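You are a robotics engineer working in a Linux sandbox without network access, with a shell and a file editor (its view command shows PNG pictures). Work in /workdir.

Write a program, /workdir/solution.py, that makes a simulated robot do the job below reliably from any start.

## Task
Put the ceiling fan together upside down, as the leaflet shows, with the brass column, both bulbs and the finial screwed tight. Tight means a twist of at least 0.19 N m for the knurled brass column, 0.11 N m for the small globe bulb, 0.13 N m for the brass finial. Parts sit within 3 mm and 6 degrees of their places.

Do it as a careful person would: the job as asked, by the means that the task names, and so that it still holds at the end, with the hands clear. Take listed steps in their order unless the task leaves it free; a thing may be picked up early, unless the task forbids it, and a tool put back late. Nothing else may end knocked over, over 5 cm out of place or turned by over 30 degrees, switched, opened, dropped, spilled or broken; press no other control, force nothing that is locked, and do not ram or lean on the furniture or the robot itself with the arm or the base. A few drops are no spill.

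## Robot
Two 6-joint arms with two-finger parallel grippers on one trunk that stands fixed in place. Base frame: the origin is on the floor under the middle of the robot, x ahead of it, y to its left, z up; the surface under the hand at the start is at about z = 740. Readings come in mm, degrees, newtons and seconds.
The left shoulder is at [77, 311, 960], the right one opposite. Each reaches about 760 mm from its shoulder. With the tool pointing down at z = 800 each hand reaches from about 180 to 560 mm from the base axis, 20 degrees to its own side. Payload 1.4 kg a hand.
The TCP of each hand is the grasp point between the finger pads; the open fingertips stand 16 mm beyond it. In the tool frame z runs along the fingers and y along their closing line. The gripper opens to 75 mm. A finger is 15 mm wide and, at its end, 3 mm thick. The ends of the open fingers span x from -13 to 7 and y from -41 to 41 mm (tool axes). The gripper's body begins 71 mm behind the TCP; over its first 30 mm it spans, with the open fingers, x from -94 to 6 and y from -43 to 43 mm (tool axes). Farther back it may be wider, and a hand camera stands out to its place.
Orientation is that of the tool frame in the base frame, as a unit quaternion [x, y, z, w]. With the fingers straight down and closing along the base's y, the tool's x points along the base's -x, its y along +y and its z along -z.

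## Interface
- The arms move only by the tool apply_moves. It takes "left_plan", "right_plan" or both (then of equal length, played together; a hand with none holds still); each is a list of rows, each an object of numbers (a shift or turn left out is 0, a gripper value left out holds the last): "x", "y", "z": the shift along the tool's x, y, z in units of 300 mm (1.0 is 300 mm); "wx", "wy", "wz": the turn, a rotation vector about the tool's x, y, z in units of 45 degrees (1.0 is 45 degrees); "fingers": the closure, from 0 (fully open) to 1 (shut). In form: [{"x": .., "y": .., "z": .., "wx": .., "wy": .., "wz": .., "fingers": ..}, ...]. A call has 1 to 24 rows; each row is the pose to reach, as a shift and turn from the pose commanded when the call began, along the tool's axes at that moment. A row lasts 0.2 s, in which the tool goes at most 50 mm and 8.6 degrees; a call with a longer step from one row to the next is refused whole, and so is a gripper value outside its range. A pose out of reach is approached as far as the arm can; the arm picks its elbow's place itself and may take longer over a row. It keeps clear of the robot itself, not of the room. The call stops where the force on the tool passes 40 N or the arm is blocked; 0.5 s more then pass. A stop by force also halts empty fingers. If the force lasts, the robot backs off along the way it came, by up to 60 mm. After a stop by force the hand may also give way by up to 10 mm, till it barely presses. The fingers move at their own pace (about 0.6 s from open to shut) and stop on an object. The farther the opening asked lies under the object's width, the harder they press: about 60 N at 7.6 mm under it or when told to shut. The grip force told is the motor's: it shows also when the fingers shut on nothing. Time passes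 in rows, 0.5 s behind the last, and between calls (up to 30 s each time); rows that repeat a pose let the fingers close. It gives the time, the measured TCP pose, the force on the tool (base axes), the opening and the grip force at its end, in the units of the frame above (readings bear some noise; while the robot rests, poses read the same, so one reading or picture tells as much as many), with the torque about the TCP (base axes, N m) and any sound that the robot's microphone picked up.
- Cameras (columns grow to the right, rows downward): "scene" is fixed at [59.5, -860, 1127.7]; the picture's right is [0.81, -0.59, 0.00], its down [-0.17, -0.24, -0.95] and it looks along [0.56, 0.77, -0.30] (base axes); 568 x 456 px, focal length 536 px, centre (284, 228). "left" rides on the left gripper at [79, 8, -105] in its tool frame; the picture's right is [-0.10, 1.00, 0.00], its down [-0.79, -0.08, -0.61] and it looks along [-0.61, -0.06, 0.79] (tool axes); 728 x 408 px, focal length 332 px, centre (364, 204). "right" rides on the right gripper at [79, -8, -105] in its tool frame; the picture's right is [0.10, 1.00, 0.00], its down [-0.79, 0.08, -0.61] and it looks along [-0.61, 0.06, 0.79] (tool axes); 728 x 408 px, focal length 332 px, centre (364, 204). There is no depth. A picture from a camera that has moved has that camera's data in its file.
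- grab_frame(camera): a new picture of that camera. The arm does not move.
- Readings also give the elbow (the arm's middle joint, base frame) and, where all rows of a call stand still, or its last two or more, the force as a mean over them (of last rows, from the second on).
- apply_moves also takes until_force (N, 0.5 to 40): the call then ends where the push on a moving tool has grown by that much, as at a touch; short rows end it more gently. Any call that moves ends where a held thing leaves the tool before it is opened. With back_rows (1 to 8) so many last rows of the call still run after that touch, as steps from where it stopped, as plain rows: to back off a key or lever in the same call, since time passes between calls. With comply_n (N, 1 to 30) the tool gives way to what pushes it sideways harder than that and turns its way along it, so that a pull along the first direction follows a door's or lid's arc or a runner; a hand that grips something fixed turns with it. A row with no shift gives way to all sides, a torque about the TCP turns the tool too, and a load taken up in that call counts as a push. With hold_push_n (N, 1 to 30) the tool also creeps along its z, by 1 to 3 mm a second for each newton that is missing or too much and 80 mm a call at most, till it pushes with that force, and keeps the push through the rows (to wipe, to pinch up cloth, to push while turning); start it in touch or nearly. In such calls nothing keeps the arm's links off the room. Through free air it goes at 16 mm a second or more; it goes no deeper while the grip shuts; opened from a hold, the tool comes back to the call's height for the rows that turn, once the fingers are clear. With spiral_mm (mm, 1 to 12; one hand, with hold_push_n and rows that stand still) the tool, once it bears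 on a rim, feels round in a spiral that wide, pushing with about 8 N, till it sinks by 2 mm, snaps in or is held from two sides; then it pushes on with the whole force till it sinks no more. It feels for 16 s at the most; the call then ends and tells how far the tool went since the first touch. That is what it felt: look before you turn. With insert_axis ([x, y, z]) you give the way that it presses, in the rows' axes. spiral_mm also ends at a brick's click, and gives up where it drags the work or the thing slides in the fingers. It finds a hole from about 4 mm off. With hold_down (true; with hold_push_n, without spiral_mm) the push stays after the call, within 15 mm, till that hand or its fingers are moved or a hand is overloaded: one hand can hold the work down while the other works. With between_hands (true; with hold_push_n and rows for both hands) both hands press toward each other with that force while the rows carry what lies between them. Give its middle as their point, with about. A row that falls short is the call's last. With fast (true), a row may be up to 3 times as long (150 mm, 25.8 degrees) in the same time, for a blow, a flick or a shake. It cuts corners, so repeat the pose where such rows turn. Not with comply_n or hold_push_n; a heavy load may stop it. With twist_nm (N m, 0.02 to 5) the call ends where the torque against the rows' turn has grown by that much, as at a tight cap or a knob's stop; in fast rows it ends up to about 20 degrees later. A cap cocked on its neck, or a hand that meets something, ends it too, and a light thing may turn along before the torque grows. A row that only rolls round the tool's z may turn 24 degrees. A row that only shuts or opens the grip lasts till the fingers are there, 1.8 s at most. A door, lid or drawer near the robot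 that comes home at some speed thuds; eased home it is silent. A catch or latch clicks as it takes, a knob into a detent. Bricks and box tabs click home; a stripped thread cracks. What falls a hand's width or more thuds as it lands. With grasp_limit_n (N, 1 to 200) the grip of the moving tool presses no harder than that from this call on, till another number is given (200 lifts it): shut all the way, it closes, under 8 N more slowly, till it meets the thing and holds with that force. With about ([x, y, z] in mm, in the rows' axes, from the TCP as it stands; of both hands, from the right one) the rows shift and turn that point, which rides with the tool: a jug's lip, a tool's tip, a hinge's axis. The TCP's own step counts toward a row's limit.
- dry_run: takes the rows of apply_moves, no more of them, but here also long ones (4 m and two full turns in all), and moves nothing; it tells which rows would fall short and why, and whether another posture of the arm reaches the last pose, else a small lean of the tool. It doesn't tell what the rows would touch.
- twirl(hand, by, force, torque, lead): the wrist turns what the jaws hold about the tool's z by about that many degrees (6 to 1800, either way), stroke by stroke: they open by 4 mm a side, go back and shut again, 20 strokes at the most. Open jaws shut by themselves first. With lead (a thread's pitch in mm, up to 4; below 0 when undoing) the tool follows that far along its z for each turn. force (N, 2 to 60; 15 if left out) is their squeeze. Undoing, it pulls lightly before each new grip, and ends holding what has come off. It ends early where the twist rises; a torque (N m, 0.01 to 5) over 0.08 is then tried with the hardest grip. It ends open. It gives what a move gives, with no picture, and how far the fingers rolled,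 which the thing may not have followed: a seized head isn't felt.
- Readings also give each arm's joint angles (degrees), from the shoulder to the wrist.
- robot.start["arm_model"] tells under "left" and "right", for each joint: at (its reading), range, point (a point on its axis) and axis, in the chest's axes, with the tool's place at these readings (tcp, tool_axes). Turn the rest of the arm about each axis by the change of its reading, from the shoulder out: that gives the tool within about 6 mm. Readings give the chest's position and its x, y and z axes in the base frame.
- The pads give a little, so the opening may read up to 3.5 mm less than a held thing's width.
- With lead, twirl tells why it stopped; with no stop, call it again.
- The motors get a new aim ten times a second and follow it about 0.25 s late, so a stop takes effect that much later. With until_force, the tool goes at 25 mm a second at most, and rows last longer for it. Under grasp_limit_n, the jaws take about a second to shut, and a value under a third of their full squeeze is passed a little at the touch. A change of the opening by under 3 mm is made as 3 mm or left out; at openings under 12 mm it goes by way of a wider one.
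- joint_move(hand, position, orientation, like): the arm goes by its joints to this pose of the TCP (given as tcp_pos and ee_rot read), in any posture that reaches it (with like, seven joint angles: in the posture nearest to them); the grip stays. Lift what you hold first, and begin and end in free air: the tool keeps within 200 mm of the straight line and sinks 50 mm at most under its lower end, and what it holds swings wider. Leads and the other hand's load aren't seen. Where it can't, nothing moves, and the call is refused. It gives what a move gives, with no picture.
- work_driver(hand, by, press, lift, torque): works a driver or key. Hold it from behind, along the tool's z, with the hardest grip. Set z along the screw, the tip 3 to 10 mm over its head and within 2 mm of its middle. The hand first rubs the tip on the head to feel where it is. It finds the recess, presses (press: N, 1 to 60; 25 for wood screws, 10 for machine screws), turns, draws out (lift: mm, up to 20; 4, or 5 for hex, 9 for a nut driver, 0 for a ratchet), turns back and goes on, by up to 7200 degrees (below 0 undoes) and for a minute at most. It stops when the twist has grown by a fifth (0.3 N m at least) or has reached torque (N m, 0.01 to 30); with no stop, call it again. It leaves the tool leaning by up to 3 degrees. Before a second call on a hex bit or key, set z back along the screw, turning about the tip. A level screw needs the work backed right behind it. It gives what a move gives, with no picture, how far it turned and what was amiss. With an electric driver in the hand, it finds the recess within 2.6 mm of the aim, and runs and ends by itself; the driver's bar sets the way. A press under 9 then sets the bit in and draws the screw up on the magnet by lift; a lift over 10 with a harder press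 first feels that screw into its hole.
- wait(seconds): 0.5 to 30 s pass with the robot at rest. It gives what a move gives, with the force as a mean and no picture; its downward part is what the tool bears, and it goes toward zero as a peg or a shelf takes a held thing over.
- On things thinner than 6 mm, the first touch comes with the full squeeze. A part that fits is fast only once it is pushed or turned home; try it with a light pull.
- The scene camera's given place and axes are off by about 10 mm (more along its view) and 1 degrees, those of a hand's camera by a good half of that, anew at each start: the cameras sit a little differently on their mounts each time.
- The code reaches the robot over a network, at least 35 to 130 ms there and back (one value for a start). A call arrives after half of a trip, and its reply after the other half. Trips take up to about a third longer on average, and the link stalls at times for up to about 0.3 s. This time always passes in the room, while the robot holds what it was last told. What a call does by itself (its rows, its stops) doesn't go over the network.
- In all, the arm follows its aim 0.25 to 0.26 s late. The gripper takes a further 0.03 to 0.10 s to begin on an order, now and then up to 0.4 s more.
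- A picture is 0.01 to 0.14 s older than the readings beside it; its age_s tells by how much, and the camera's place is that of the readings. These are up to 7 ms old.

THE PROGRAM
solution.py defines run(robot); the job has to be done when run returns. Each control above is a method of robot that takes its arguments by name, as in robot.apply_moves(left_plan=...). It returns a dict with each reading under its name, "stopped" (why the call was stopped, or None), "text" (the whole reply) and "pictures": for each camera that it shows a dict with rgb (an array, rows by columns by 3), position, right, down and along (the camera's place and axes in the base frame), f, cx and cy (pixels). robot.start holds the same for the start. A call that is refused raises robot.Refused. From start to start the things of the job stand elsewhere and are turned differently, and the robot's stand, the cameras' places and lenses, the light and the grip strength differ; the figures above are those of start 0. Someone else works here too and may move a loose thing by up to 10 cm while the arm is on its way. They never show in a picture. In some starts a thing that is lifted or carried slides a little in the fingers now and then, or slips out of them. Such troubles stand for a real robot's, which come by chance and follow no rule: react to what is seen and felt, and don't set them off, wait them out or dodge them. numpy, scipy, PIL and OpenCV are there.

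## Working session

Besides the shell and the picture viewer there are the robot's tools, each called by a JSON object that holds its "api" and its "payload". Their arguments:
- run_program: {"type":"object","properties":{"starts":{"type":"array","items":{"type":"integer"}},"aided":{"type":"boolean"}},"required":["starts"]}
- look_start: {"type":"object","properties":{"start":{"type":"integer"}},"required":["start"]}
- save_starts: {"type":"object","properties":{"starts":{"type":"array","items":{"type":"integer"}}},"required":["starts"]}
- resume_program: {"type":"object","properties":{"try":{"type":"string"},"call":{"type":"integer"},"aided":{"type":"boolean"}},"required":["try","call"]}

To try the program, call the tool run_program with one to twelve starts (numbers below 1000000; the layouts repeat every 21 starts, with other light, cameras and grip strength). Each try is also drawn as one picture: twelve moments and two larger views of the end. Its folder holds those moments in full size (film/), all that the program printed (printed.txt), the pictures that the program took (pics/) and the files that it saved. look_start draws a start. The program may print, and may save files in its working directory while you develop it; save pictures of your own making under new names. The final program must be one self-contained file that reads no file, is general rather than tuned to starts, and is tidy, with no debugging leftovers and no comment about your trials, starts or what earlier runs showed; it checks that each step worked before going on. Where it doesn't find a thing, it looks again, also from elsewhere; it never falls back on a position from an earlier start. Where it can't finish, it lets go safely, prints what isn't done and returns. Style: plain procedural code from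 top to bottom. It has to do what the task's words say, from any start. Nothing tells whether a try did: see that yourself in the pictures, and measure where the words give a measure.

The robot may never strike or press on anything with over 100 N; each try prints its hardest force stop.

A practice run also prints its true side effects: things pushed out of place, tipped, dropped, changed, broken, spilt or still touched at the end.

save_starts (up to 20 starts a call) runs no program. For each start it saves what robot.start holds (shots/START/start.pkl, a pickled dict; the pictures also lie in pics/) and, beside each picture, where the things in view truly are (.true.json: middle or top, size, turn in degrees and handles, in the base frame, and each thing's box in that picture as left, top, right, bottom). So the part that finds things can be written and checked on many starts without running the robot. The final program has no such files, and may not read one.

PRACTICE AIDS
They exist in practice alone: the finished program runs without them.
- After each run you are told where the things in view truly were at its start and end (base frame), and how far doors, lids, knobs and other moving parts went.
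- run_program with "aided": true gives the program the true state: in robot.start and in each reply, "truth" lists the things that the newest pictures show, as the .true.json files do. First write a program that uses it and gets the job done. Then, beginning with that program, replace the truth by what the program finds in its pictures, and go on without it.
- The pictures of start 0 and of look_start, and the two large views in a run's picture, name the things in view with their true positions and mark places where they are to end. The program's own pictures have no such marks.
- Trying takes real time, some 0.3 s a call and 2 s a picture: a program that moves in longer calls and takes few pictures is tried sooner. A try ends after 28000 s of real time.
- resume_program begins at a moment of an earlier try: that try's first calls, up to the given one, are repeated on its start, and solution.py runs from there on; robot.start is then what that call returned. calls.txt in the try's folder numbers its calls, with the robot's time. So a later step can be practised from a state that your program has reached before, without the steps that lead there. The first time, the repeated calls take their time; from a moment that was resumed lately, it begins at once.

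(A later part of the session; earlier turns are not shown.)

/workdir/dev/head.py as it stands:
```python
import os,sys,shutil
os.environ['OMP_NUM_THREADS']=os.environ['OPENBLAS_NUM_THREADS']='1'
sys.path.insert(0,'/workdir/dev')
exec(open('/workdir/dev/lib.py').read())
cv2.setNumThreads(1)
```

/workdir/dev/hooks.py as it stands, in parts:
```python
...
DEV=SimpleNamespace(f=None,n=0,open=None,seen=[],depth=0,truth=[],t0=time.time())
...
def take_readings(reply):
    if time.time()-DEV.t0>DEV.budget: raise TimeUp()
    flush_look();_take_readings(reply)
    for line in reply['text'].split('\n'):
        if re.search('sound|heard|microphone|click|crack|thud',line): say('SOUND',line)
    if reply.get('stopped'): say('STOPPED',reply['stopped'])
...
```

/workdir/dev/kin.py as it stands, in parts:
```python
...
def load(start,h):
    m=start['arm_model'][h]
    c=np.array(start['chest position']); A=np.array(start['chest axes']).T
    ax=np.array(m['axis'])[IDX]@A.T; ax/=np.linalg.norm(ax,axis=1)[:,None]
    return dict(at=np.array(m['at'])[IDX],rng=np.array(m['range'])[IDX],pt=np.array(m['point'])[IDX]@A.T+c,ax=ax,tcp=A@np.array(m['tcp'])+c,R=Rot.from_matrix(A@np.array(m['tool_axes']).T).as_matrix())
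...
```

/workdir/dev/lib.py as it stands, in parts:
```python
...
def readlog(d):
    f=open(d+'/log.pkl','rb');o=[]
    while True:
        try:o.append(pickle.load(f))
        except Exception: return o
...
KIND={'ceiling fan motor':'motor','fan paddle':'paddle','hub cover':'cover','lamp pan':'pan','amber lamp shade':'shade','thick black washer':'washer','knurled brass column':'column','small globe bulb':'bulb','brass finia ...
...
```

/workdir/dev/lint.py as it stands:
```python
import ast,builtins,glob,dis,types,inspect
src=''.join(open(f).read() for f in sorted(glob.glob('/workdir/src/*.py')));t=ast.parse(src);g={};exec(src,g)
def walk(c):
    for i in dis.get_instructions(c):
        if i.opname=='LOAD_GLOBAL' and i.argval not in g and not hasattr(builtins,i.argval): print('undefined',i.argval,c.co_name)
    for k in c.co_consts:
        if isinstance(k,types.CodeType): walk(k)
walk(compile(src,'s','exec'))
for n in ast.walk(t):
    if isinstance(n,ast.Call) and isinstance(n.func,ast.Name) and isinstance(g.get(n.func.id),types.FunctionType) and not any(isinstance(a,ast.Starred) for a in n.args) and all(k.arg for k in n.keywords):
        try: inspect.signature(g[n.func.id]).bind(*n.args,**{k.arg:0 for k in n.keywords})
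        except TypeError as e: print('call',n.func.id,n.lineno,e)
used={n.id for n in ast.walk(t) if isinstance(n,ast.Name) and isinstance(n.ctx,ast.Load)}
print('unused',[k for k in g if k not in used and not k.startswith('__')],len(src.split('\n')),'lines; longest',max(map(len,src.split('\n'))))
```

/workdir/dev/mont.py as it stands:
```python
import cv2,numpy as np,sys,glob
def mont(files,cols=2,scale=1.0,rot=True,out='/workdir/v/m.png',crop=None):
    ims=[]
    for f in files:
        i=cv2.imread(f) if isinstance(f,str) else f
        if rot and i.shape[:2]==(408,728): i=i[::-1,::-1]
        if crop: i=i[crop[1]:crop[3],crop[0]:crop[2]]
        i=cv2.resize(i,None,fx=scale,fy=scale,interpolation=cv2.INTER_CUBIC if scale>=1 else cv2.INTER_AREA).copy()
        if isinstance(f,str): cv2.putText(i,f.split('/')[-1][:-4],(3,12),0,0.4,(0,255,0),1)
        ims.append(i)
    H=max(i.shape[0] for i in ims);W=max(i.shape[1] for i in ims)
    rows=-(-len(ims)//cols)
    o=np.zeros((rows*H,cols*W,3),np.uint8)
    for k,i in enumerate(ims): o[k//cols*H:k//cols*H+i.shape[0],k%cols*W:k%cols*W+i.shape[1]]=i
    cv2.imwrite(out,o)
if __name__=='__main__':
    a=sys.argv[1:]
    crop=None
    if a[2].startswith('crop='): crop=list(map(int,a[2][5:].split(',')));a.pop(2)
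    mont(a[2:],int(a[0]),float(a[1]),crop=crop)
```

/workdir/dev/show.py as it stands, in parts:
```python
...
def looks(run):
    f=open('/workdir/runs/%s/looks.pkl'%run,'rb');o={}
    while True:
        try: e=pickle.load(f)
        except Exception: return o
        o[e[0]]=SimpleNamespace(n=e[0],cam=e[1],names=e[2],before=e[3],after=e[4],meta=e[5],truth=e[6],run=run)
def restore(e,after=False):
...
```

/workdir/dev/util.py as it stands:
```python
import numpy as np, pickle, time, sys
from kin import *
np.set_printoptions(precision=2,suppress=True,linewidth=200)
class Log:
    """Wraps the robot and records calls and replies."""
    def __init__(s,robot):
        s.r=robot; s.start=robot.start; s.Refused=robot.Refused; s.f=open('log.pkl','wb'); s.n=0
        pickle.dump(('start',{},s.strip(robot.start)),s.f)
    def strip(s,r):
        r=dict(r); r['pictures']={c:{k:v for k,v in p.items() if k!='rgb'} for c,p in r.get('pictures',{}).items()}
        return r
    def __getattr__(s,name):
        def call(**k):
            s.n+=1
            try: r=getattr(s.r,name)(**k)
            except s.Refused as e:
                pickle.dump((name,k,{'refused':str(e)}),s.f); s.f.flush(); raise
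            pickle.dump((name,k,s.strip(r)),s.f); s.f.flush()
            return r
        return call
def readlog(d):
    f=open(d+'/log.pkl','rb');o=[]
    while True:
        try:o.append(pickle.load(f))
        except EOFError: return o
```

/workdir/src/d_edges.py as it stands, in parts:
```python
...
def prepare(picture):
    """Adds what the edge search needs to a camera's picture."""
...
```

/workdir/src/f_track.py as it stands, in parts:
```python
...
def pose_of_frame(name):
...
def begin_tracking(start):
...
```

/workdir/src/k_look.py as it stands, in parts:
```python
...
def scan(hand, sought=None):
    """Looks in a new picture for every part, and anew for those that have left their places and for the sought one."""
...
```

```bash
cd /workdir/dev; cat > a8.py <<'E'
from show import *
import lib
for run in ('017_start63','017_start79'):
    L=looks(run);start=readlog('/workdir/runs/'+run)[0][2]
    s=pickle.load(open('/workdir/shots/0/start.pkl','rb'));restore(L[1]);fr=dict(job.frames);er=dict(job.errors)
    begin_tracking(s);job.seats={};job.last_seen={};job.done=[]
    for h in HANDS: job.frames[h+' camera']=fr[h+' camera']
    for n in range(1,12):
        e=L[n];take_readings(e.before['reply']);p=prepare(dict(e.meta,rgb=cv2.imread('/workdir/runs/%s/j/%d.jpg'%(e.run,e.n))[...,::-1]));lib.picture_from=lambda h:p;scan(e.cam)
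    T={KIND.get(t['name']):t['centre'] for n in range(1,12) for t in L[n].truth}
    print(run,[x for x in NAMES if x not in job.frames],job.errors['left'][18:],job.errors['right'][18:])
    new={k:pose_of_frame(k)[:2,3]-T[k][:2] for k in('motor','pan','cover','shade','washer')};job.frames=e.after['frames']
    print('  new',*[v.round(1) for v in new.values()]);print('  old',*[(pose_of_frame(k)[:2,3]-T[k][:2]).round(1) for k in new])
E
python a8.py
cat > ../solution.py <<'E'
exec(open('/workdir/dev/head.py').read())
exec(compile(open('/workdir/dev/hooks.py').read(),'hooks','exec'))
DEV.budget=225*60
E
```

```text
017_start63 [] [-4.08 -0.68 -2.54  0.05 -1.09] [ 3.38  0.06  1.   -0.09 -0.68]
  new [-3.  10.3] [-9.  12.3] [-5.8  9.8] [ 3.9 13.8] [-3.1  8.1]
  old [-3.9 10.1] [-9.7 12.2] [-6.8  9.8] [ 3.3 13.5] [-4.  8.]
017_start79 [] [-2.58  1.29 -0.53  0.12 -1.05] [ 1.73 -0.92 -0.65 -0.03 -0.78]
  new [2.  3.8] [-1.1  4.7] [0.6 3.6] [3.8 6.1] [0.3 2.3]
  old [1.  3.6] [-2.1  4.2] [-0.5  3.4] [2.9 5.7] [-0.6  2.2]
```

```bash
cd /workdir && cat solution.py && wc -l src/*.py && python dev/lint.py 2>&1 | tail -5; ls runs | tail -3; cat dev/head.py
```

```text
exec(open('/workdir/dev/head.py').read())
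exec(compile(open('/workdir/dev/hooks.py').read(),'hooks','exec'))
DEV.budget=225*60
    92 src/a_geom.py
   158 src/b_shapes.py
   125 src/c_parts.py
   154 src/d_edges.py
    45 src/e_kin.py
   225 src/f_track.py
   149 src/g_room.py
   135 src/h_move.py
   117 src/i_find.py
   281 src/j_plan.py
   136 src/k_look.py
   279 src/l_hand.py
   102 src/m_screw.py
   167 src/z_run.py
  2165 total
unused [] 2166 lines; longest 132
017_start79
017_start80
017_start83
import os,sys,shutil
os.environ['OMP_NUM_THREADS']=os.environ['OPENBLAS_NUM_THREADS']='1'
sys.path.insert(0,'/workdir/dev')
exec(open('/workdir/dev/lib.py').read())
cv2.setNumThreads(1)
```

{"api": "run_program", "payload": {"starts": [84,88,104,96,85,89,90,93,94,97,98,101], "aided": true}}

```text
start 84: the program ran to its end; ended at 1936 s after 1104 calls; force stops 0; side effects: none; picture: runs/018_start84/film.png
truly, at the start (base frame, mm): ceiling fan motor middle [565.0, 0.0, 835.0], turned -90.0 degrees; fan paddle middle [498.0, 521.0, 754.0], turned -35.0 degrees; fan paddle middle [507.0, 325.0, 764.0], turned 0.0 degrees; fan paddle middle [507.0, -325.0, 764.0], turned 0.0 degrees; fan paddle middle [507.0, -450.0, 764.0], turned 0.0 degrees; hub cover middle [565.0, 185.0, 766.0], turned -90.0 degrees; lamp pan middle [740.0, 390.0, 762.0], turned -90.0 degrees; amber lamp shade middle [763.0, -429.0, 801.0], turned -96.0 degrees; thick black washer middle [336.0, 172.0, 752.0], turned 125.0 degrees; knurled brass column middle [395.0, 45.0, 799.0], turned -90.0 degrees; small globe bulb middle [469.0, -172.0, 761.0], turned -84.0 degrees; small globe bulb middle [719.0, -62.0, 761.0], turned -24.0 degrees; brass finial middle [355.0, -89.0, 761.0], turned -170.0 degrees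; tan felt board middle [585.0, 0.0, 756.0], turned -90.0 degrees
truly, at the end (base frame, mm): ceiling fan motor middle [484.0, -12.0, 835.0], turned 6.0 degrees; fan paddle middle [375.0, -147.0, 828.0], turned -129.0 degrees; fan paddle middle [348.0, 97.0, 828.0], turned 141.0 degrees; fan paddle middle [593.0, 124.0, 828.0], turned 51.0 degrees; fan paddle middle [619.0, -120.0, 828.0], turned -39.0 degrees; hub cover middle [484.0, -12.0, 867.0], turned -93.0 degrees; lamp pan middle [484.0, -12.0, 897.0], turned -85.0 degrees; amber lamp shade middle [483.0, -12.0, 939.0], turned -56.0 degrees; thick black washer middle [484.0, -12.0, 995.0], turned 12.0 degrees; brass finial middle [484.0, -12.0, 1014.0], turned 177.0 degrees
Trying again at 83 s, as the bulb 1 lies otherwise than it seemed.
Trying again at 99 s, as the bulb 1 lies otherwise than it seemed.
Trying again at 470 s, as the right arm was stopped: stopped in row 11 (right hand): the arm was blocked; the commanded pose is now the measured one.
The column is tight, at about 0.35 N m.
The bulb 1 is tight, at about 0.46 N m.
Trying again at 1292 s, as the bulb 2 lies otherwise than it seemed.
The bulb 2 is tight, at about 0.61 N m.
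The finial is tight, at about 0.20 N m.

start 88: the program ran to its end; ended at 1960 s after 1144 calls; force stops 0; side effects: none; picture: runs/018_start88/film.png
truly, at the start (base frame, mm): ceiling fan motor middle [565.0, -50.0, 835.0], turned -90.0 degrees; fan paddle middle [533.0, 498.0, 753.0], turned -7.0 degrees; fan paddle middle [507.0, 275.0, 764.0], turned 0.0 degrees; fan paddle middle [507.0, -375.0, 764.0], turned 0.0 degrees; fan paddle middle [507.0, -500.0, 764.0], turned 0.0 degrees; hub cover middle [565.0, 135.0, 766.0], turned -90.0 degrees; lamp pan middle [740.0, 340.0, 762.0], turned -90.0 degrees; amber lamp shade middle [743.0, -467.0, 801.0], turned -99.0 degrees; thick black washer middle [429.0, 64.0, 753.0], turned -18.0 degrees; knurled brass column middle [395.0, -5.0, 799.0], turned -90.0 degrees; small globe bulb middle [441.0, -207.0, 761.0], turned 126.0 degrees; small globe bulb middle [787.0, -271.0, 761.0], turned 21.0 degrees; brass finial middle [358.0, -269.0, 761.0], turned -129.0 degrees
truly, at the end (base frame, mm): ceiling fan motor middle [497.0, -6.0, 835.0], turned 6.0 degrees; fan paddle middle [388.0, -141.0, 828.0], turned -129.0 degrees; fan paddle middle [362.0, 103.0, 828.0], turned 141.0 degrees; fan paddle middle [606.0, 129.0, 828.0], turned 51.0 degrees; fan paddle middle [632.0, -115.0, 828.0], turned -39.0 degrees; hub cover middle [497.0, -6.0, 867.0], turned -3.0 degrees; lamp pan middle [498.0, -6.0, 897.0], turned -85.0 degrees; amber lamp shade middle [497.0, -6.0, 939.0], turned -43.0 degrees; thick black washer middle [498.0, -6.0, 995.0], turned -47.0 degrees; brass finial middle [497.0, -6.0, 1014.0], turned -153.0 degrees
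Trying again at 92 s, as the bulb 2 lies otherwise than it seemed.
Trying again at 264 s, as the right arm was stopped: stopped in row 12 (right hand): the arm was blocked; the commanded pose is now the measured one.
Trying again at 306 s, as the right arm was stopped: stopped in row 7 (right hand): the held thing left the tool; the commanded pose is now the measured one.
Trying again at 332 s, as the left arm was stopped: stopped in row 7 (left hand): the arm was blocked; the commanded pose is now the measured one.
Trying again at 582 s, as the paddle 4 lies otherwise than it seemed.
Trying again at 604 s, as the fingers did not get the paddle 4.
Trying again at 627 s, as the fingers did not get the paddle 4.
Trying again at 646 s, as the fingers did not get the paddle 4.
Trying again at 668 s, as the paddle 4 sits badly in the hand.
Trying again at 876 s, as the left arm was stopped: stopped in row 8 (left hand): the held thing left the tool; the commanded pose is now the measured one.
The column is tight, at about 0.29 N m.
The bulb 1 is tight, at about 0.34 N m.
The bulb 2 is tight, at about 0.61 N m.
Trying again at 1543 s, as the left arm was stopped: stopped in row 6 (left hand): the held thing left the tool; the commanded pose is now the measured one.
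The finial is tight, at about 0.25 N m.

start 104: the program ran to its end; ended at 1493 s after 855 calls; force stops 0; side effects: none; picture: runs/018_start104/film.png
truly, at the start (base frame, mm): ceiling fan motor middle [515.0, -10.0, 835.0], turned -91.0 degrees; fan paddle middle [446.0, 503.0, 754.0], turned -28.0 degrees; fan paddle middle [460.0, 315.0, 764.0], turned -1.0 degrees; fan paddle middle [453.0, -335.0, 764.0], turned -1.0 degrees; fan paddle middle [452.0, -460.0, 764.0], turned -1.0 degrees; hub cover middle [516.0, 175.0, 766.0], turned -91.0 degrees; lamp pan middle [693.0, 378.0, 762.0], turned -91.0 degrees; amber lamp shade middle [714.0, -436.0, 801.0], turned 10.0 degrees; thick black washer middle [294.0, 115.0, 753.0], turned -15.0 degrees; knurled brass column middle [345.0, 36.0, 799.0], turned -91.0 degrees; small globe bulb middle [412.0, -221.0, 761.0], turned -154.0 degrees; small globe bulb middle [588.0, -238.0, 761.0], turned -143.0 degrees; brass finial middle [328.0, -235.0, 761.0], turned -82.0 degrees; tan felt board middle [535.0, -11.0, 756.0], turned -91.0 degrees
truly, at the end (base frame, mm): ceiling fan motor middle [472.0, -1.0, 835.0], turned 7.0 degrees; fan paddle middle [365.0, -139.0, 828.0], turned -128.0 degrees; fan paddle middle [335.0, 105.0, 828.0], turned 142.0 degrees; fan paddle middle [578.0, 136.0, 828.0], turned 52.0 degrees; fan paddle middle [609.0, -108.0, 828.0], turned -38.0 degrees; hub cover middle [472.0, -1.0, 867.0], turned -93.0 degrees; lamp pan middle [471.0, -1.0, 897.0], turned -84.0 degrees; amber lamp shade middle [471.0, -1.0, 939.0], turned 57.0 degrees; thick black washer middle [472.0, -2.0, 995.0], turned -52.0 degrees; knurled brass column middle [472.0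, -1.0, 960.0], turned -122.0 degrees; brass finial middle [333.0, -381.0, 759.0], turned -42.0 degrees
The column is tight, at about 0.30 N m.
The bulb 1 is tight, at about 0.34 N m.
The bulb 2 is tight, at about 0.51 N m.
Trying again at 1211 s, as the shade won't go down.
Trying again at 1360 s, as the finial is not where it was.
Trying again at 1371 s, as the finial lies otherwise than it seemed.
Trying again at 1382 s, as the finial lies otherwise than it seemed.
Trying again at 1394 s, as the finial lies otherwise than it seemed.
Trying again at 1408 s, as the finial lies otherwise than it seemed.
Trying again at 1421 s, as the finial is not where it was.
Trying again at 1448 s, as the finial is not where it was.
Trying again at 1476 s, as the finial is not where it was.
Stopped, as the finial lies otherwise than it seemed. Not done: finial.

start 96: the program ran to its end; ended at 355 s after 192 calls; force stops 0; side effects: none; picture: runs/018_start96/film.png
truly, at the start (base frame, mm): ceiling fan motor middle [515.0, 1.0, 835.0], turned -89.0 degrees; fan paddle middle [450.0, 450.0, 764.0], turned 1.0 degrees; fan paddle middle [452.0, 325.0, 764.0], turned 1.0 degrees; fan paddle middle [462.0, -325.0, 764.0], turned 1.0 degrees; fan paddle middle [464.0, -450.0, 764.0], turned 1.0 degrees; hub cover middle [512.0, 186.0, 766.0], turned -89.0 degrees; lamp pan middle [684.0, 394.0, 762.0], turned -89.0 degrees; amber lamp shade middle [696.0, -386.0, 801.0], turned -89.0 degrees; thick black washer middle [332.0, -42.0, 753.0], turned 159.0 degrees; knurled brass column middle [344.0, 43.0, 799.0], turned -89.0 degrees; small globe bulb middle [407.0, -213.0, 761.0], turned -128.0 degrees; small globe bulb middle [540.0, -165.0, 761.0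], turned -117.0 degrees; brass finial middle [492.0, -115.0, 761.0], turned -27.0 degrees; tan felt board middle [535.0, 1.0, 756.0], turned -89.0 degrees
truly, at the end (base frame, mm): ceiling fan motor middle [499.0, -3.0, 835.0], turned -81.0 degrees; fan paddle middle [450.0, 450.0, 764.0], turned 1.0 degrees; fan paddle middle [452.0, 325.0, 764.0], turned 1.0 degrees; fan paddle middle [639.0, -105.0, 828.0], turned -36.0 degrees; fan paddle middle [464.0, -450.0, 764.0], turned 1.0 degrees; hub cover middle [512.0, 186.0, 766.0], turned -89.0 degrees; lamp pan middle [684.0, 394.0, 762.0], turned -89.0 degrees; amber lamp shade middle [696.0, -386.0, 801.0], turned -89.0 degrees; thick black washer middle [332.0, -42.0, 753.0], turned 159.0 degrees; knurled brass column middle [344.0, 44.0, 799.0], turned -89.0 degrees; small globe bulb middle [345.0, 377.0, 761.0], turned -45.0 degrees; small globe bulb middle [345.0, -379.0, 761.0], turned -167.0 degrees; brass finial middle [492.0, -115.0, 761.0], turned -27.0 degrees
Trying again at 155 s, as the right arm was stopped: stopped in row 8 (right hand): the arm was blocked; the commanded pose is now the measured one.
Trying again at 255 s, as the right arm was stopped: stopped in row 24 (right hand): the arm was blocked; the commanded pose is now the measured one.
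Trying again at 275 s, as the motor is not where it was.
Trying again at 295 s, as the motor is not where it was.
Trying again at 312 s, as the motor is not where it was.
Trying again at 330 s, as the motor is not where it was.
Stopped, as the motor is not where it was. Not done: paddle 1, paddle 3, paddle 4, cover, pan, column, bulb 1, bulb 2, shade, washer, finial.

start 85: the program ran to its end; ended at 1880 s after 1098 calls; force stops 0; side effects: none; picture: runs/018_start85/film.png
truly, at the start (base frame, mm): ceiling fan motor middle [563.0, -44.0, 835.0], turned -90.0 degrees; fan paddle middle [507.0, 406.0, 764.0], turned 0.0 degrees; fan paddle middle [506.0, 281.0, 764.0], turned 0.0 degrees; fan paddle middle [504.0, -369.0, 764.0], turned 0.0 degrees; fan paddle middle [503.0, -494.0, 764.0], turned 0.0 degrees; hub cover middle [564.0, 141.0, 766.0], turned -90.0 degrees; lamp pan middle [740.0, 345.0, 762.0], turned -90.0 degrees; amber lamp shade middle [737.0, -435.0, 801.0], turned -90.0 degrees; thick black washer middle [419.0, -101.0, 753.0], turned -64.0 degrees; knurled brass column middle [393.0, 2.0, 799.0], turned -90.0 degrees; small globe bulb middle [433.0, -263.0, 761.0], turned 77.0 degrees; small globe bulb middle [659.0, -174.0, 761.0], turned 89.0 degrees; brass finial middle [431.0, -178.0, 761.0], turned 91.0 degrees
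truly, at the end (base frame, mm): ceiling fan motor middle [484.0, 8.0, 835.0], turned 5.0 degrees; fan paddle middle [372.0, -125.0, 828.0], turned -130.0 degrees; fan paddle middle [352.0, 120.0, 828.0], turned 140.0 degrees; fan paddle middle [596.0, 141.0, 828.0], turned 50.0 degrees; fan paddle middle [617.0, -104.0, 828.0], turned -40.0 degrees; hub cover middle [485.0, 8.0, 867.0], turned -152.0 degrees; lamp pan middle [484.0, 7.0, 897.0], turned -86.0 degrees; amber lamp shade middle [484.0, 7.0, 939.0], turned -36.0 degrees; thick black washer middle [485.0, 8.0, 995.0], turned -86.0 degrees; brass finial middle [484.0, 8.0, 1014.0], turned -149.0 degrees
Trying again at 252 s, as the bulb 2 lies otherwise than it seemed.
Trying again at 296 s, as the bulb 2 lies otherwise than it seemed.
Trying again at 832 s, as the left arm was stopped: stopped in row 10 (left hand): the arm was blocked; the commanded pose is now the measured one.
The column is tight, at about 0.31 N m.
The bulb 1 is tight, at about 0.36 N m.
The bulb 2 is tight, at about 0.57 N m.
Trying again at 1575 s, as the washer is not where it was.
The finial is tight, at about 0.27 N m.

start 89: the program ran to its end; ended at 742 s after 467 calls; force stops 0; side effects: none; picture: runs/018_start89/film.png
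truly, at the start (base frame, mm): ceiling fan motor middle [563.0, -46.0, 835.0], turned -89.0 degrees; fan paddle middle [500.0, 403.0, 764.0], turned 1.0 degrees; fan paddle middle [502.0, 278.0, 764.0], turned 1.0 degrees; fan paddle middle [509.0, -372.0, 764.0], turned 1.0 degrees; fan paddle middle [510.0, -497.0, 764.0], turned 1.0 degrees; hub cover middle [561.0, 139.0, 766.0], turned -89.0 degrees; lamp pan middle [734.0, 346.0, 762.0], turned -89.0 degrees; amber lamp shade middle [770.0, -322.0, 801.0], turned -91.0 degrees; thick black washer middle [354.0, 64.0, 753.0], turned -67.0 degrees; knurled brass column middle [393.0, -3.0, 799.0], turned -89.0 degrees; small globe bulb middle [351.0, -276.0, 760.0], turned 143.0 degrees; small globe bulb middle [643.0, -270.0, 761.0], turned 136.0 degrees; brass finial middle [483.0, -261.0, 761.0], turned -113.0 degrees; tan felt board middle [583.0, -46.0, 756.0], turned -89.0 degrees
truly, at the end (base frame, mm): ceiling fan motor middle [490.0, -3.0, 835.0], turned -22.0 degrees; fan paddle middle [500.0, 403.0, 764.0], turned 1.0 degrees; fan paddle middle [422.0, 157.0, 828.0], turned 113.0 degrees; fan paddle middle [650.0, 65.0, 828.0], turned 23.0 degrees; fan paddle middle [558.0, -163.0, 828.0], turned -67.0 degrees; hub cover middle [614.0, -459.0, 766.0], turned -99.0 degrees; lamp pan middle [734.0, 346.0, 762.0], turned -89.0 degrees; amber lamp shade middle [770.0, -322.0, 801.0], turned -91.0 degrees; thick black washer middle [480.0, -390.0, 753.0], turned -79.0 degrees; knurled brass column middle [395.0, 344.0, 799.0], turned -84.0 degrees; small globe bulb middle [472.0, -517.0, 761.0], turned -178.0 degrees; small globe bulb middle [389.0, -427.0, 761.0], turned 126.0 degrees; brass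 finial middle [484.0, -259.0, 761.0], turned -113.0 degrees
Trying again at 81 s, as the bulb 1 lies otherwise than it seemed.
Trying again at 175 s, as the right arm was stopped: stopped in row 11 (right hand): the held thing left the tool; the commanded pose is now the measured one.
Trying again at 327 s, as the right arm was stopped: stopped in row 12 (right hand): the arm was blocked; the commanded pose is now the measured one.
Trying again at 417 s, as the right arm was stopped: stopped in row 6 (right hand): the held thing left the tool; the commanded pose is now the measured one.
Trying again at 652 s, as the fingers did not get the paddle 4.
Trying again at 674 s, as the fingers did not get the paddle 4.
Trying again at 694 s, as the fingers did not get the paddle 4.
Trying again at 714 s, as the fingers did not get the paddle 4.
Stopped, as the fingers did not get the paddle 4. Not done: paddle 4, cover, pan, column, bulb 1, bulb 2, shade, washer, finial.

start 90: the program ran to its end; ended at 1662 s after 954 calls; force stops 0; side effects: none; picture: runs/018_start90/film.png
truly, at the start (base frame, mm): ceiling fan motor middle [515.0, 0.0, 835.0], turned -90.0 degrees; fan paddle middle [457.0, 450.0, 764.0], turned 0.0 degrees; fan paddle middle [457.0, 325.0, 764.0], turned 0.0 degrees; fan paddle middle [457.0, -325.0, 764.0], turned 0.0 degrees; fan paddle middle [457.0, -450.0, 764.0], turned 0.0 degrees; hub cover middle [447.0, 181.0, 766.0], turned -175.0 degrees; lamp pan middle [690.0, 390.0, 762.0], turned -90.0 degrees; amber lamp shade middle [710.0, -329.0, 801.0], turned 151.0 degrees; thick black washer middle [324.0, -42.0, 753.0], turned 32.0 degrees; knurled brass column middle [345.0, 45.0, 799.0], turned -90.0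 degrees; small globe bulb middle [446.0, -198.0, 761.0], turned 172.0 degrees; small globe bulb middle [539.0, -171.0, 761.0], turned -129.0 degrees; brass finial middle [328.0, -188.0, 761.0], turned -110.0 degrees; tan felt board middle [535.0, 0.0, 756.0], turned -90.0 degrees
truly, at the end (base frame, mm): ceiling fan motor middle [480.0, 4.0, 835.0], turned 7.0 degrees; fan paddle middle [374.0, -134.0, 828.0], turned -128.0 degrees; fan paddle middle [342.0, 110.0, 828.0], turned 142.0 degrees; fan paddle middle [586.0, 141.0, 828.0], turned 52.0 degrees; fan paddle middle [617.0, -102.0, 828.0], turned -38.0 degrees; hub cover middle [480.0, 3.0, 867.0], turned 176.0 degrees; lamp pan middle [480.0, 3.0, 897.0], turned -84.0 degrees; amber lamp shade middle [480.0, 4.0, 939.0], turned -170.0 degrees; thick black washer middle [480.0, 4.0, 995.0], turned 25.0 degrees; brass finial middle [480.0, 4.0, 1014.0], turned 107.0 degrees
Trying again at 85 s, as the bulb 1 lies otherwise than it seemed.
Trying again at 98 s, as the bulb 2 lies otherwise than it seemed.
Trying again at 636 s, as the left arm was stopped: stopped in row 8 (left hand): the held thing left the tool; the commanded pose is now the measured one.
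The column is tight, at about 0.34 N m.
The bulb 1 is tight, at about 0.36 N m.
The bulb 2 is tight, at about 0.51 N m.
The finial is tight, at about 0.21 N m.

start 93: the program ran to its end; ended at 1622 s after 960 calls; force stops 0; side effects: none; picture: runs/018_start93/film.png
truly, at the start (base frame, mm): ceiling fan motor middle [565.0, -50.0, 835.0], turned -90.0 degrees; fan paddle middle [507.0, 400.0, 764.0], turned 0.0 degrees; fan paddle middle [507.0, 275.0, 764.0], turned 0.0 degrees; fan paddle middle [507.0, -375.0, 764.0], turned 0.0 degrees; fan paddle middle [506.0, -500.0, 764.0], turned 0.0 degrees; hub cover middle [565.0, 135.0, 766.0], turned -90.0 degrees; lamp pan middle [740.0, 340.0, 762.0], turned -90.0 degrees; amber lamp shade middle [740.0, -440.0, 801.0], turned -90.0 degrees; thick black washer middle [343.0, -78.0, 753.0], turned -99.0 degrees; knurled brass column middle [395.0, -5.0, 799.0], turned -90.0 degrees; small globe bulb middle [426.0, -131.0, 761.0], turned 128.0 degrees; small globe bulb middle [680.0, -239.0, 761.0], turned -166.0 degrees; brass finial middle [363.0, -205.0, 761.0], turned 51.0 degrees; tan felt board middle [585.0, -50.0, 756.0], turned -90.0 degrees
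truly, at the end (base frame, mm): ceiling fan motor middle [479.0, 5.0, 835.0], turned 7.0 degrees; fan paddle middle [372.0, -131.0, 828.0], turned -128.0 degrees; fan paddle middle [342.0, 112.0, 828.0], turned 142.0 degrees; fan paddle middle [586.0, 142.0, 828.0], turned 52.0 degrees; fan paddle middle [615.0, -102.0, 828.0], turned -38.0 degrees; hub cover middle [480.0, 5.0, 867.0], turned -43.0 degrees; lamp pan middle [479.0, 5.0, 897.0], turned -84.0 degrees; amber lamp shade middle [479.0, 5.0, 939.0], turned -45.0 degrees; thick black washer middle [479.0, 5.0, 995.0], turned -92.0 degrees; brass finial middle [479.0, 5.0, 1014.0], turned 147.0 degrees
Trying again at 615 s, as the left arm was stopped: stopped in row 8 (left hand): the arm was blocked; the commanded pose is now the measured one.
The column is tight, at about 0.34 N m.
The bulb 1 is tight, at about 0.42 N m.
The bulb 2 is tight, at about 0.56 N m.
The finial is tight, at about 0.25 N m.

start 94: the program ran to its end; ended at 138 s after 72 calls; force stops 0; side effects: none; picture: runs/018_start94/film.png
truly, at the start (base frame, mm): ceiling fan motor middle [565.0, -37.0, 835.0], turned -89.0 degrees; fan paddle middle [500.0, 413.0, 764.0], turned 1.0 degrees; fan paddle middle [502.0, 288.0, 764.0], turned 1.0 degrees; fan paddle middle [511.0, -362.0, 764.0], turned 1.0 degrees; fan paddle middle [512.0, -487.0, 764.0], turned 1.0 degrees; hub cover middle [491.0, 136.0, 766.0], turned 7.0 degrees; lamp pan middle [735.0, 355.0, 762.0], turned -89.0 degrees; amber lamp shade middle [751.0, -378.0, 801.0], turned 4.0 degrees; thick black washer middle [357.0, 146.0, 753.0], turned 57.0 degrees; knurled brass column middle [394.0, 6.0, 799.0], turned -89.0 degrees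; small globe bulb middle [461.0, -210.0, 761.0], turned -51.0 degrees; small globe bulb middle [663.0, -262.0, 761.0], turned -116.0 degrees; brass finial middle [380.0, -137.0, 761.0], turned -98.0 degrees
truly, at the end (base frame, mm): ceiling fan motor middle [565.0, -37.0, 835.0], turned -89.0 degrees; fan paddle middle [500.0, 413.0, 764.0], turned 1.0 degrees; fan paddle middle [502.0, 288.0, 764.0], turned 1.0 degrees; fan paddle middle [511.0, -362.0, 764.0], turned 1.0 degrees; fan paddle middle [512.0, -487.0, 764.0], turned 1.0 degrees; hub cover middle [491.0, 136.0, 766.0], turned 7.0 degrees; lamp pan middle [735.0, 355.0, 762.0], turned -89.0 degrees; amber lamp shade middle [751.0, -378.0, 801.0], turned 4.0 degrees; thick black washer middle [357.0, 146.0, 753.0], turned 57.0 degrees; knurled brass column middle [395.0, 352.0, 799.0], turned -80.0 degrees; small globe bulb middle [461.0, -210.0, 761.0], turned -51.0 degrees; small globe bulb middle [663.0, -262.0, 761.0], turned -116.0 degrees; brass finial middle [380.0, -137.0, 761.0], turned -98.0 degrees
Trying again at 86 s, as the bulb 1 lies otherwise than it seemed.
Trying again at 100 s, as the bulb 1 lies otherwise than it seemed.
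Trying again at 110 s, as the bulb 1 lies otherwise than it seemed.
Trying again at 121 s, as the bulb 1 lies otherwise than it seemed.
Stopped, as the bulb 1 lies otherwise than it seemed. Not done: paddle 1, paddle 2, paddle 3, paddle 4, cover, pan, column, bulb 1, bulb 2, shade, washer, finial.

start 97: the program ran to its end; ended at 595 s after 363 calls; force stops 0; side effects: none; picture: runs/018_start97/film.png
truly, at the start (base frame, mm): ceiling fan motor middle [565.0, -50.0, 835.0], turned -90.0 degrees; fan paddle middle [507.0, 400.0, 764.0], turned 0.0 degrees; fan paddle middle [507.0, 275.0, 764.0], turned 0.0 degrees; fan paddle middle [507.0, -375.0, 764.0], turned 0.0 degrees; fan paddle middle [507.0, -500.0, 764.0], turned 0.0 degrees; hub cover middle [565.0, 135.0, 766.0], turned -90.0 degrees; lamp pan middle [740.0, 340.0, 762.0], turned -90.0 degrees; amber lamp shade middle [765.0, -377.0, 801.0], turned 65.0 degrees; thick black washer middle [397.0, 56.0, 753.0], turned -140.0 degrees; knurled brass column middle [395.0, -5.0, 799.0], turned -90.0 degrees; small globe bulb middle [518.0, -164.0, 761.0], turned 94.0 degrees; small globe bulb middle [574.0, -203.0, 761.0], turned 93.0 degrees; brass finial middle [448.0, -282.0, 761.0], turned 177.0 degrees; tan felt board middle [585.0, -50.0, 756.0], turned -90.0 degrees
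truly, at the end (base frame, mm): ceiling fan motor middle [486.0, 0.0, 835.0], turned -49.0 degrees; fan paddle middle [507.0, 400.0, 764.0], turned 0.0 degrees; fan paddle middle [499.0, 174.0, 828.0], turned 86.0 degrees; fan paddle middle [660.0, -13.0, 828.0], turned -4.0 degrees; fan paddle middle [473.0, -173.0, 828.0], turned -94.0 degrees; hub cover middle [565.0, 135.0, 766.0], turned -90.0 degrees; lamp pan middle [740.0, 340.0, 762.0], turned -90.0 degrees; amber lamp shade middle [765.0, -377.0, 801.0], turned 65.0 degrees; thick black washer middle [479.0, -391.0, 753.0], turned -152.0 degrees; knurled brass column middle [403.0, 343.0, 799.0], turned -84.0 degrees; small globe bulb middle [389.0, -430.0, 761.0], turned -164.0 degrees; small globe bulb middle [574.0, -203.0, 761.0], turned 94.0 degrees; brass finial middle [448.0, -282.0, 761.0], turned 177.0 degrees
Trying again at 291 s, as the right arm was stopped: stopped in row 12 (right hand): the arm was blocked; the commanded pose is now the measured one.
Trying again at 322 s, as the right arm was stopped: stopped in row 6 (right hand): the arm was blocked; the commanded pose is now the measured one.
Trying again at 522 s, as the bulb 2 is not where it was.
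Trying again at 540 s, as the bulb 2 is not where it was.
Trying again at 556 s, as the bulb 2 is not where it was.
Trying again at 572 s, as the bulb 2 is not where it was.
Stopped, as the bulb 2 is not where it was. Not done: paddle 4, cover, pan, column, bulb 1, bulb 2, shade, washer, finial.

start 98: the program ran to its end; ended at 1118 s after 654 calls; force stops 0; side effects: none; picture: runs/018_start98/film.png
truly, at the start (base frame, mm): ceiling fan motor middle [565.0, -50.0, 835.0], turned -90.0 degrees; fan paddle middle [507.0, 400.0, 764.0], turned 0.0 degrees; fan paddle middle [507.0, 275.0, 764.0], turned 0.0 degrees; fan paddle middle [507.0, -375.0, 764.0], turned 0.0 degrees; fan paddle middle [507.0, -500.0, 764.0], turned 0.0 degrees; hub cover middle [565.0, 135.0, 766.0], turned -90.0 degrees; lamp pan middle [740.0, 340.0, 762.0], turned -90.0 degrees; amber lamp shade middle [740.0, -440.0, 801.0], turned -90.0 degrees; thick black washer middle [377.0, 119.0, 753.0], turned -105.0 degrees; knurled brass column middle [395.0, -5.0, 799.0], turned -90.0 degrees; small globe bulb middle [469.0, -226.0, 761.0], turned 35.0 degrees; small globe bulb middle [723.0, -41.0, 761.0], turned -19.0 degrees; brass finial middle [470.0, -291.0, 761.0], turned -137.0 degrees
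truly, at the end (base frame, mm): ceiling fan motor middle [487.0, 14.0, 835.0], turned 11.0 degrees; fan paddle middle [391.0, -131.0, 828.0], turned -124.0 degrees; fan paddle middle [342.0, 109.0, 828.0], turned 147.0 degrees; fan paddle middle [583.0, 159.0, 828.0], turned 56.0 degrees; fan paddle middle [632.0, -82.0, 828.0], turned -34.0 degrees; hub cover middle [487.0, 14.0, 867.0], turned 39.0 degrees; lamp pan middle [487.0, 14.0, 897.0], turned -79.0 degrees; amber lamp shade middle [740.0, -440.0, 801.0], turned -90.0 degrees; thick black washer middle [399.0, -314.0, 753.0], turned -108.0 degrees; knurled brass column middle [487.0, 14.0, 960.0], turned -153.0 degrees; small globe bulb middle [407.0, -422.0, 761.0], turned 98.0 degrees; small globe bulb middle [782.0, -68.0, 761.0], turned -90.0 degrees; brass finial middle [469.0, -291.0, 761.0], turned -137.0 degrees
Trying again at 242 s, as the bulb 1 lies otherwise than it seemed.
Trying again at 258 s, as the bulb 1 lies otherwise than it seemed.
Trying again at 272 s, as the bulb 1 lies otherwise than it seemed.
Trying again at 300 s, as the fingers did not get the bulb 1.
Trying again at 316 s, as the bulb 1 lies otherwise than it seemed.
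Trying again at 377 s, as the right arm was stopped: stopped in row 13 (right hand): the arm was blocked; the commanded pose is now the measured one.
Trying again at 662 s, as the fingers did not get the paddle 4.
Trying again at 752 s, as the left arm was stopped: stopped in row 7 (left hand): the arm was blocked; the commanded pose is now the measured one.
The column is tight, at about 0.32 N m.
Trying again at 1106 s, as the bulb 1 is out of reach.
Trying again at 1112 s, as the bulb 1 is out of reach.
Trying again at 1115 s, as the bulb 1 is out of reach.
Trying again at 1115 s, as the bulb 1 is out of reach.
Stopped, as the bulb 1 is out of reach. Not done: bulb 1, bulb 2, shade, washer, finial.

start 101: the program ran to its end; ended at 1454 s after 813 calls; force stops 0; side effects: none; picture: runs/018_start101/film.png
truly, at the start (base frame, mm): ceiling fan motor middle [515.0, 0.0, 835.0], turned -90.0 degrees; fan paddle middle [457.0, 450.0, 764.0], turned 0.0 degrees; fan paddle middle [457.0, 325.0, 764.0], turned 0.0 degrees; fan paddle middle [457.0, -325.0, 764.0], turned 0.0 degrees; fan paddle middle [457.0, -450.0, 764.0], turned 0.0 degrees; hub cover middle [515.0, 185.0, 766.0], turned -90.0 degrees; lamp pan middle [690.0, 390.0, 762.0], turned -90.0 degrees; amber lamp shade middle [727.0, -340.0, 801.0], turned 19.0 degrees; thick black washer middle [312.0, -26.0, 753.0], turned 169.0 degrees; knurled brass column middle [345.0, 45.0, 799.0], turned -90.0 degrees; small globe bulb middle [459.0, -225.0, 761.0], turned 158.0 degrees; small globe bulb middle [667.0, -55.0, 761.0], turned 2.0 degrees; brass finial middle [332.0, -121.0, 761.0], turned 49.0 degrees; tan felt board middle [535.0, 0.0, 756.0], turned -90.0 degrees
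truly, at the end (base frame, mm): ceiling fan motor middle [461.0, -2.0, 835.0], turned 5.0 degrees; fan paddle middle [349.0, -135.0, 828.0], turned -130.0 degrees; fan paddle middle [328.0, 110.0, 828.0], turned 140.0 degrees; fan paddle middle [573.0, 131.0, 828.0], turned 50.0 degrees; fan paddle middle [594.0, -113.0, 828.0], turned -40.0 degrees; hub cover middle [461.0, -2.0, 867.0], turned -92.0 degrees; lamp pan middle [461.0, -2.0, 897.0], turned -86.0 degrees; amber lamp shade middle [461.0, -2.0, 939.0], turned 50.0 degrees; thick black washer middle [461.0, -2.0, 995.0], turned 163.0 degrees; brass finial middle [425.0, -321.0, 759.0], turned 137.0 degrees
The column is tight, at about 0.30 N m.
The bulb 1 is tight, at about 0.47 N m.
The bulb 2 is tight, at about 0.54 N m.
Trying again at 1339 s, as the right arm was stopped: stopped in row 7 (right hand): the held thing left the tool; the commanded pose is now the measured one.
Trying again at 1353 s, as the finial lies otherwise than it seemed.
Trying again at 1366 s, as the finial lies otherwise than it seemed.
Trying again at 1416 s, as the finial lies otherwise than it seemed.
Trying again at 1432 s, as the finial lies otherwise than it seemed.
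Stopped, as the finial lies otherwise than it seemed. Not done: finial.
```

```bash
cd /workdir && cat dev/tr.sh && ls runs/018_start94
```

```text
# tr.sh run [from to] : trace without looks
awk -v a=${2:-0} -v b=${3:-99999} '$1+0>=a && $1+0<=b' /workdir/runs/$1/trace.txt | grep -v -E '^ *[0-9.]+ +#' | cut -c1-${4:-170}
calls.txt
film
film.png
j
log.pkl
looks.pkl
pics
printed.txt
solution.py
trace.txt
```

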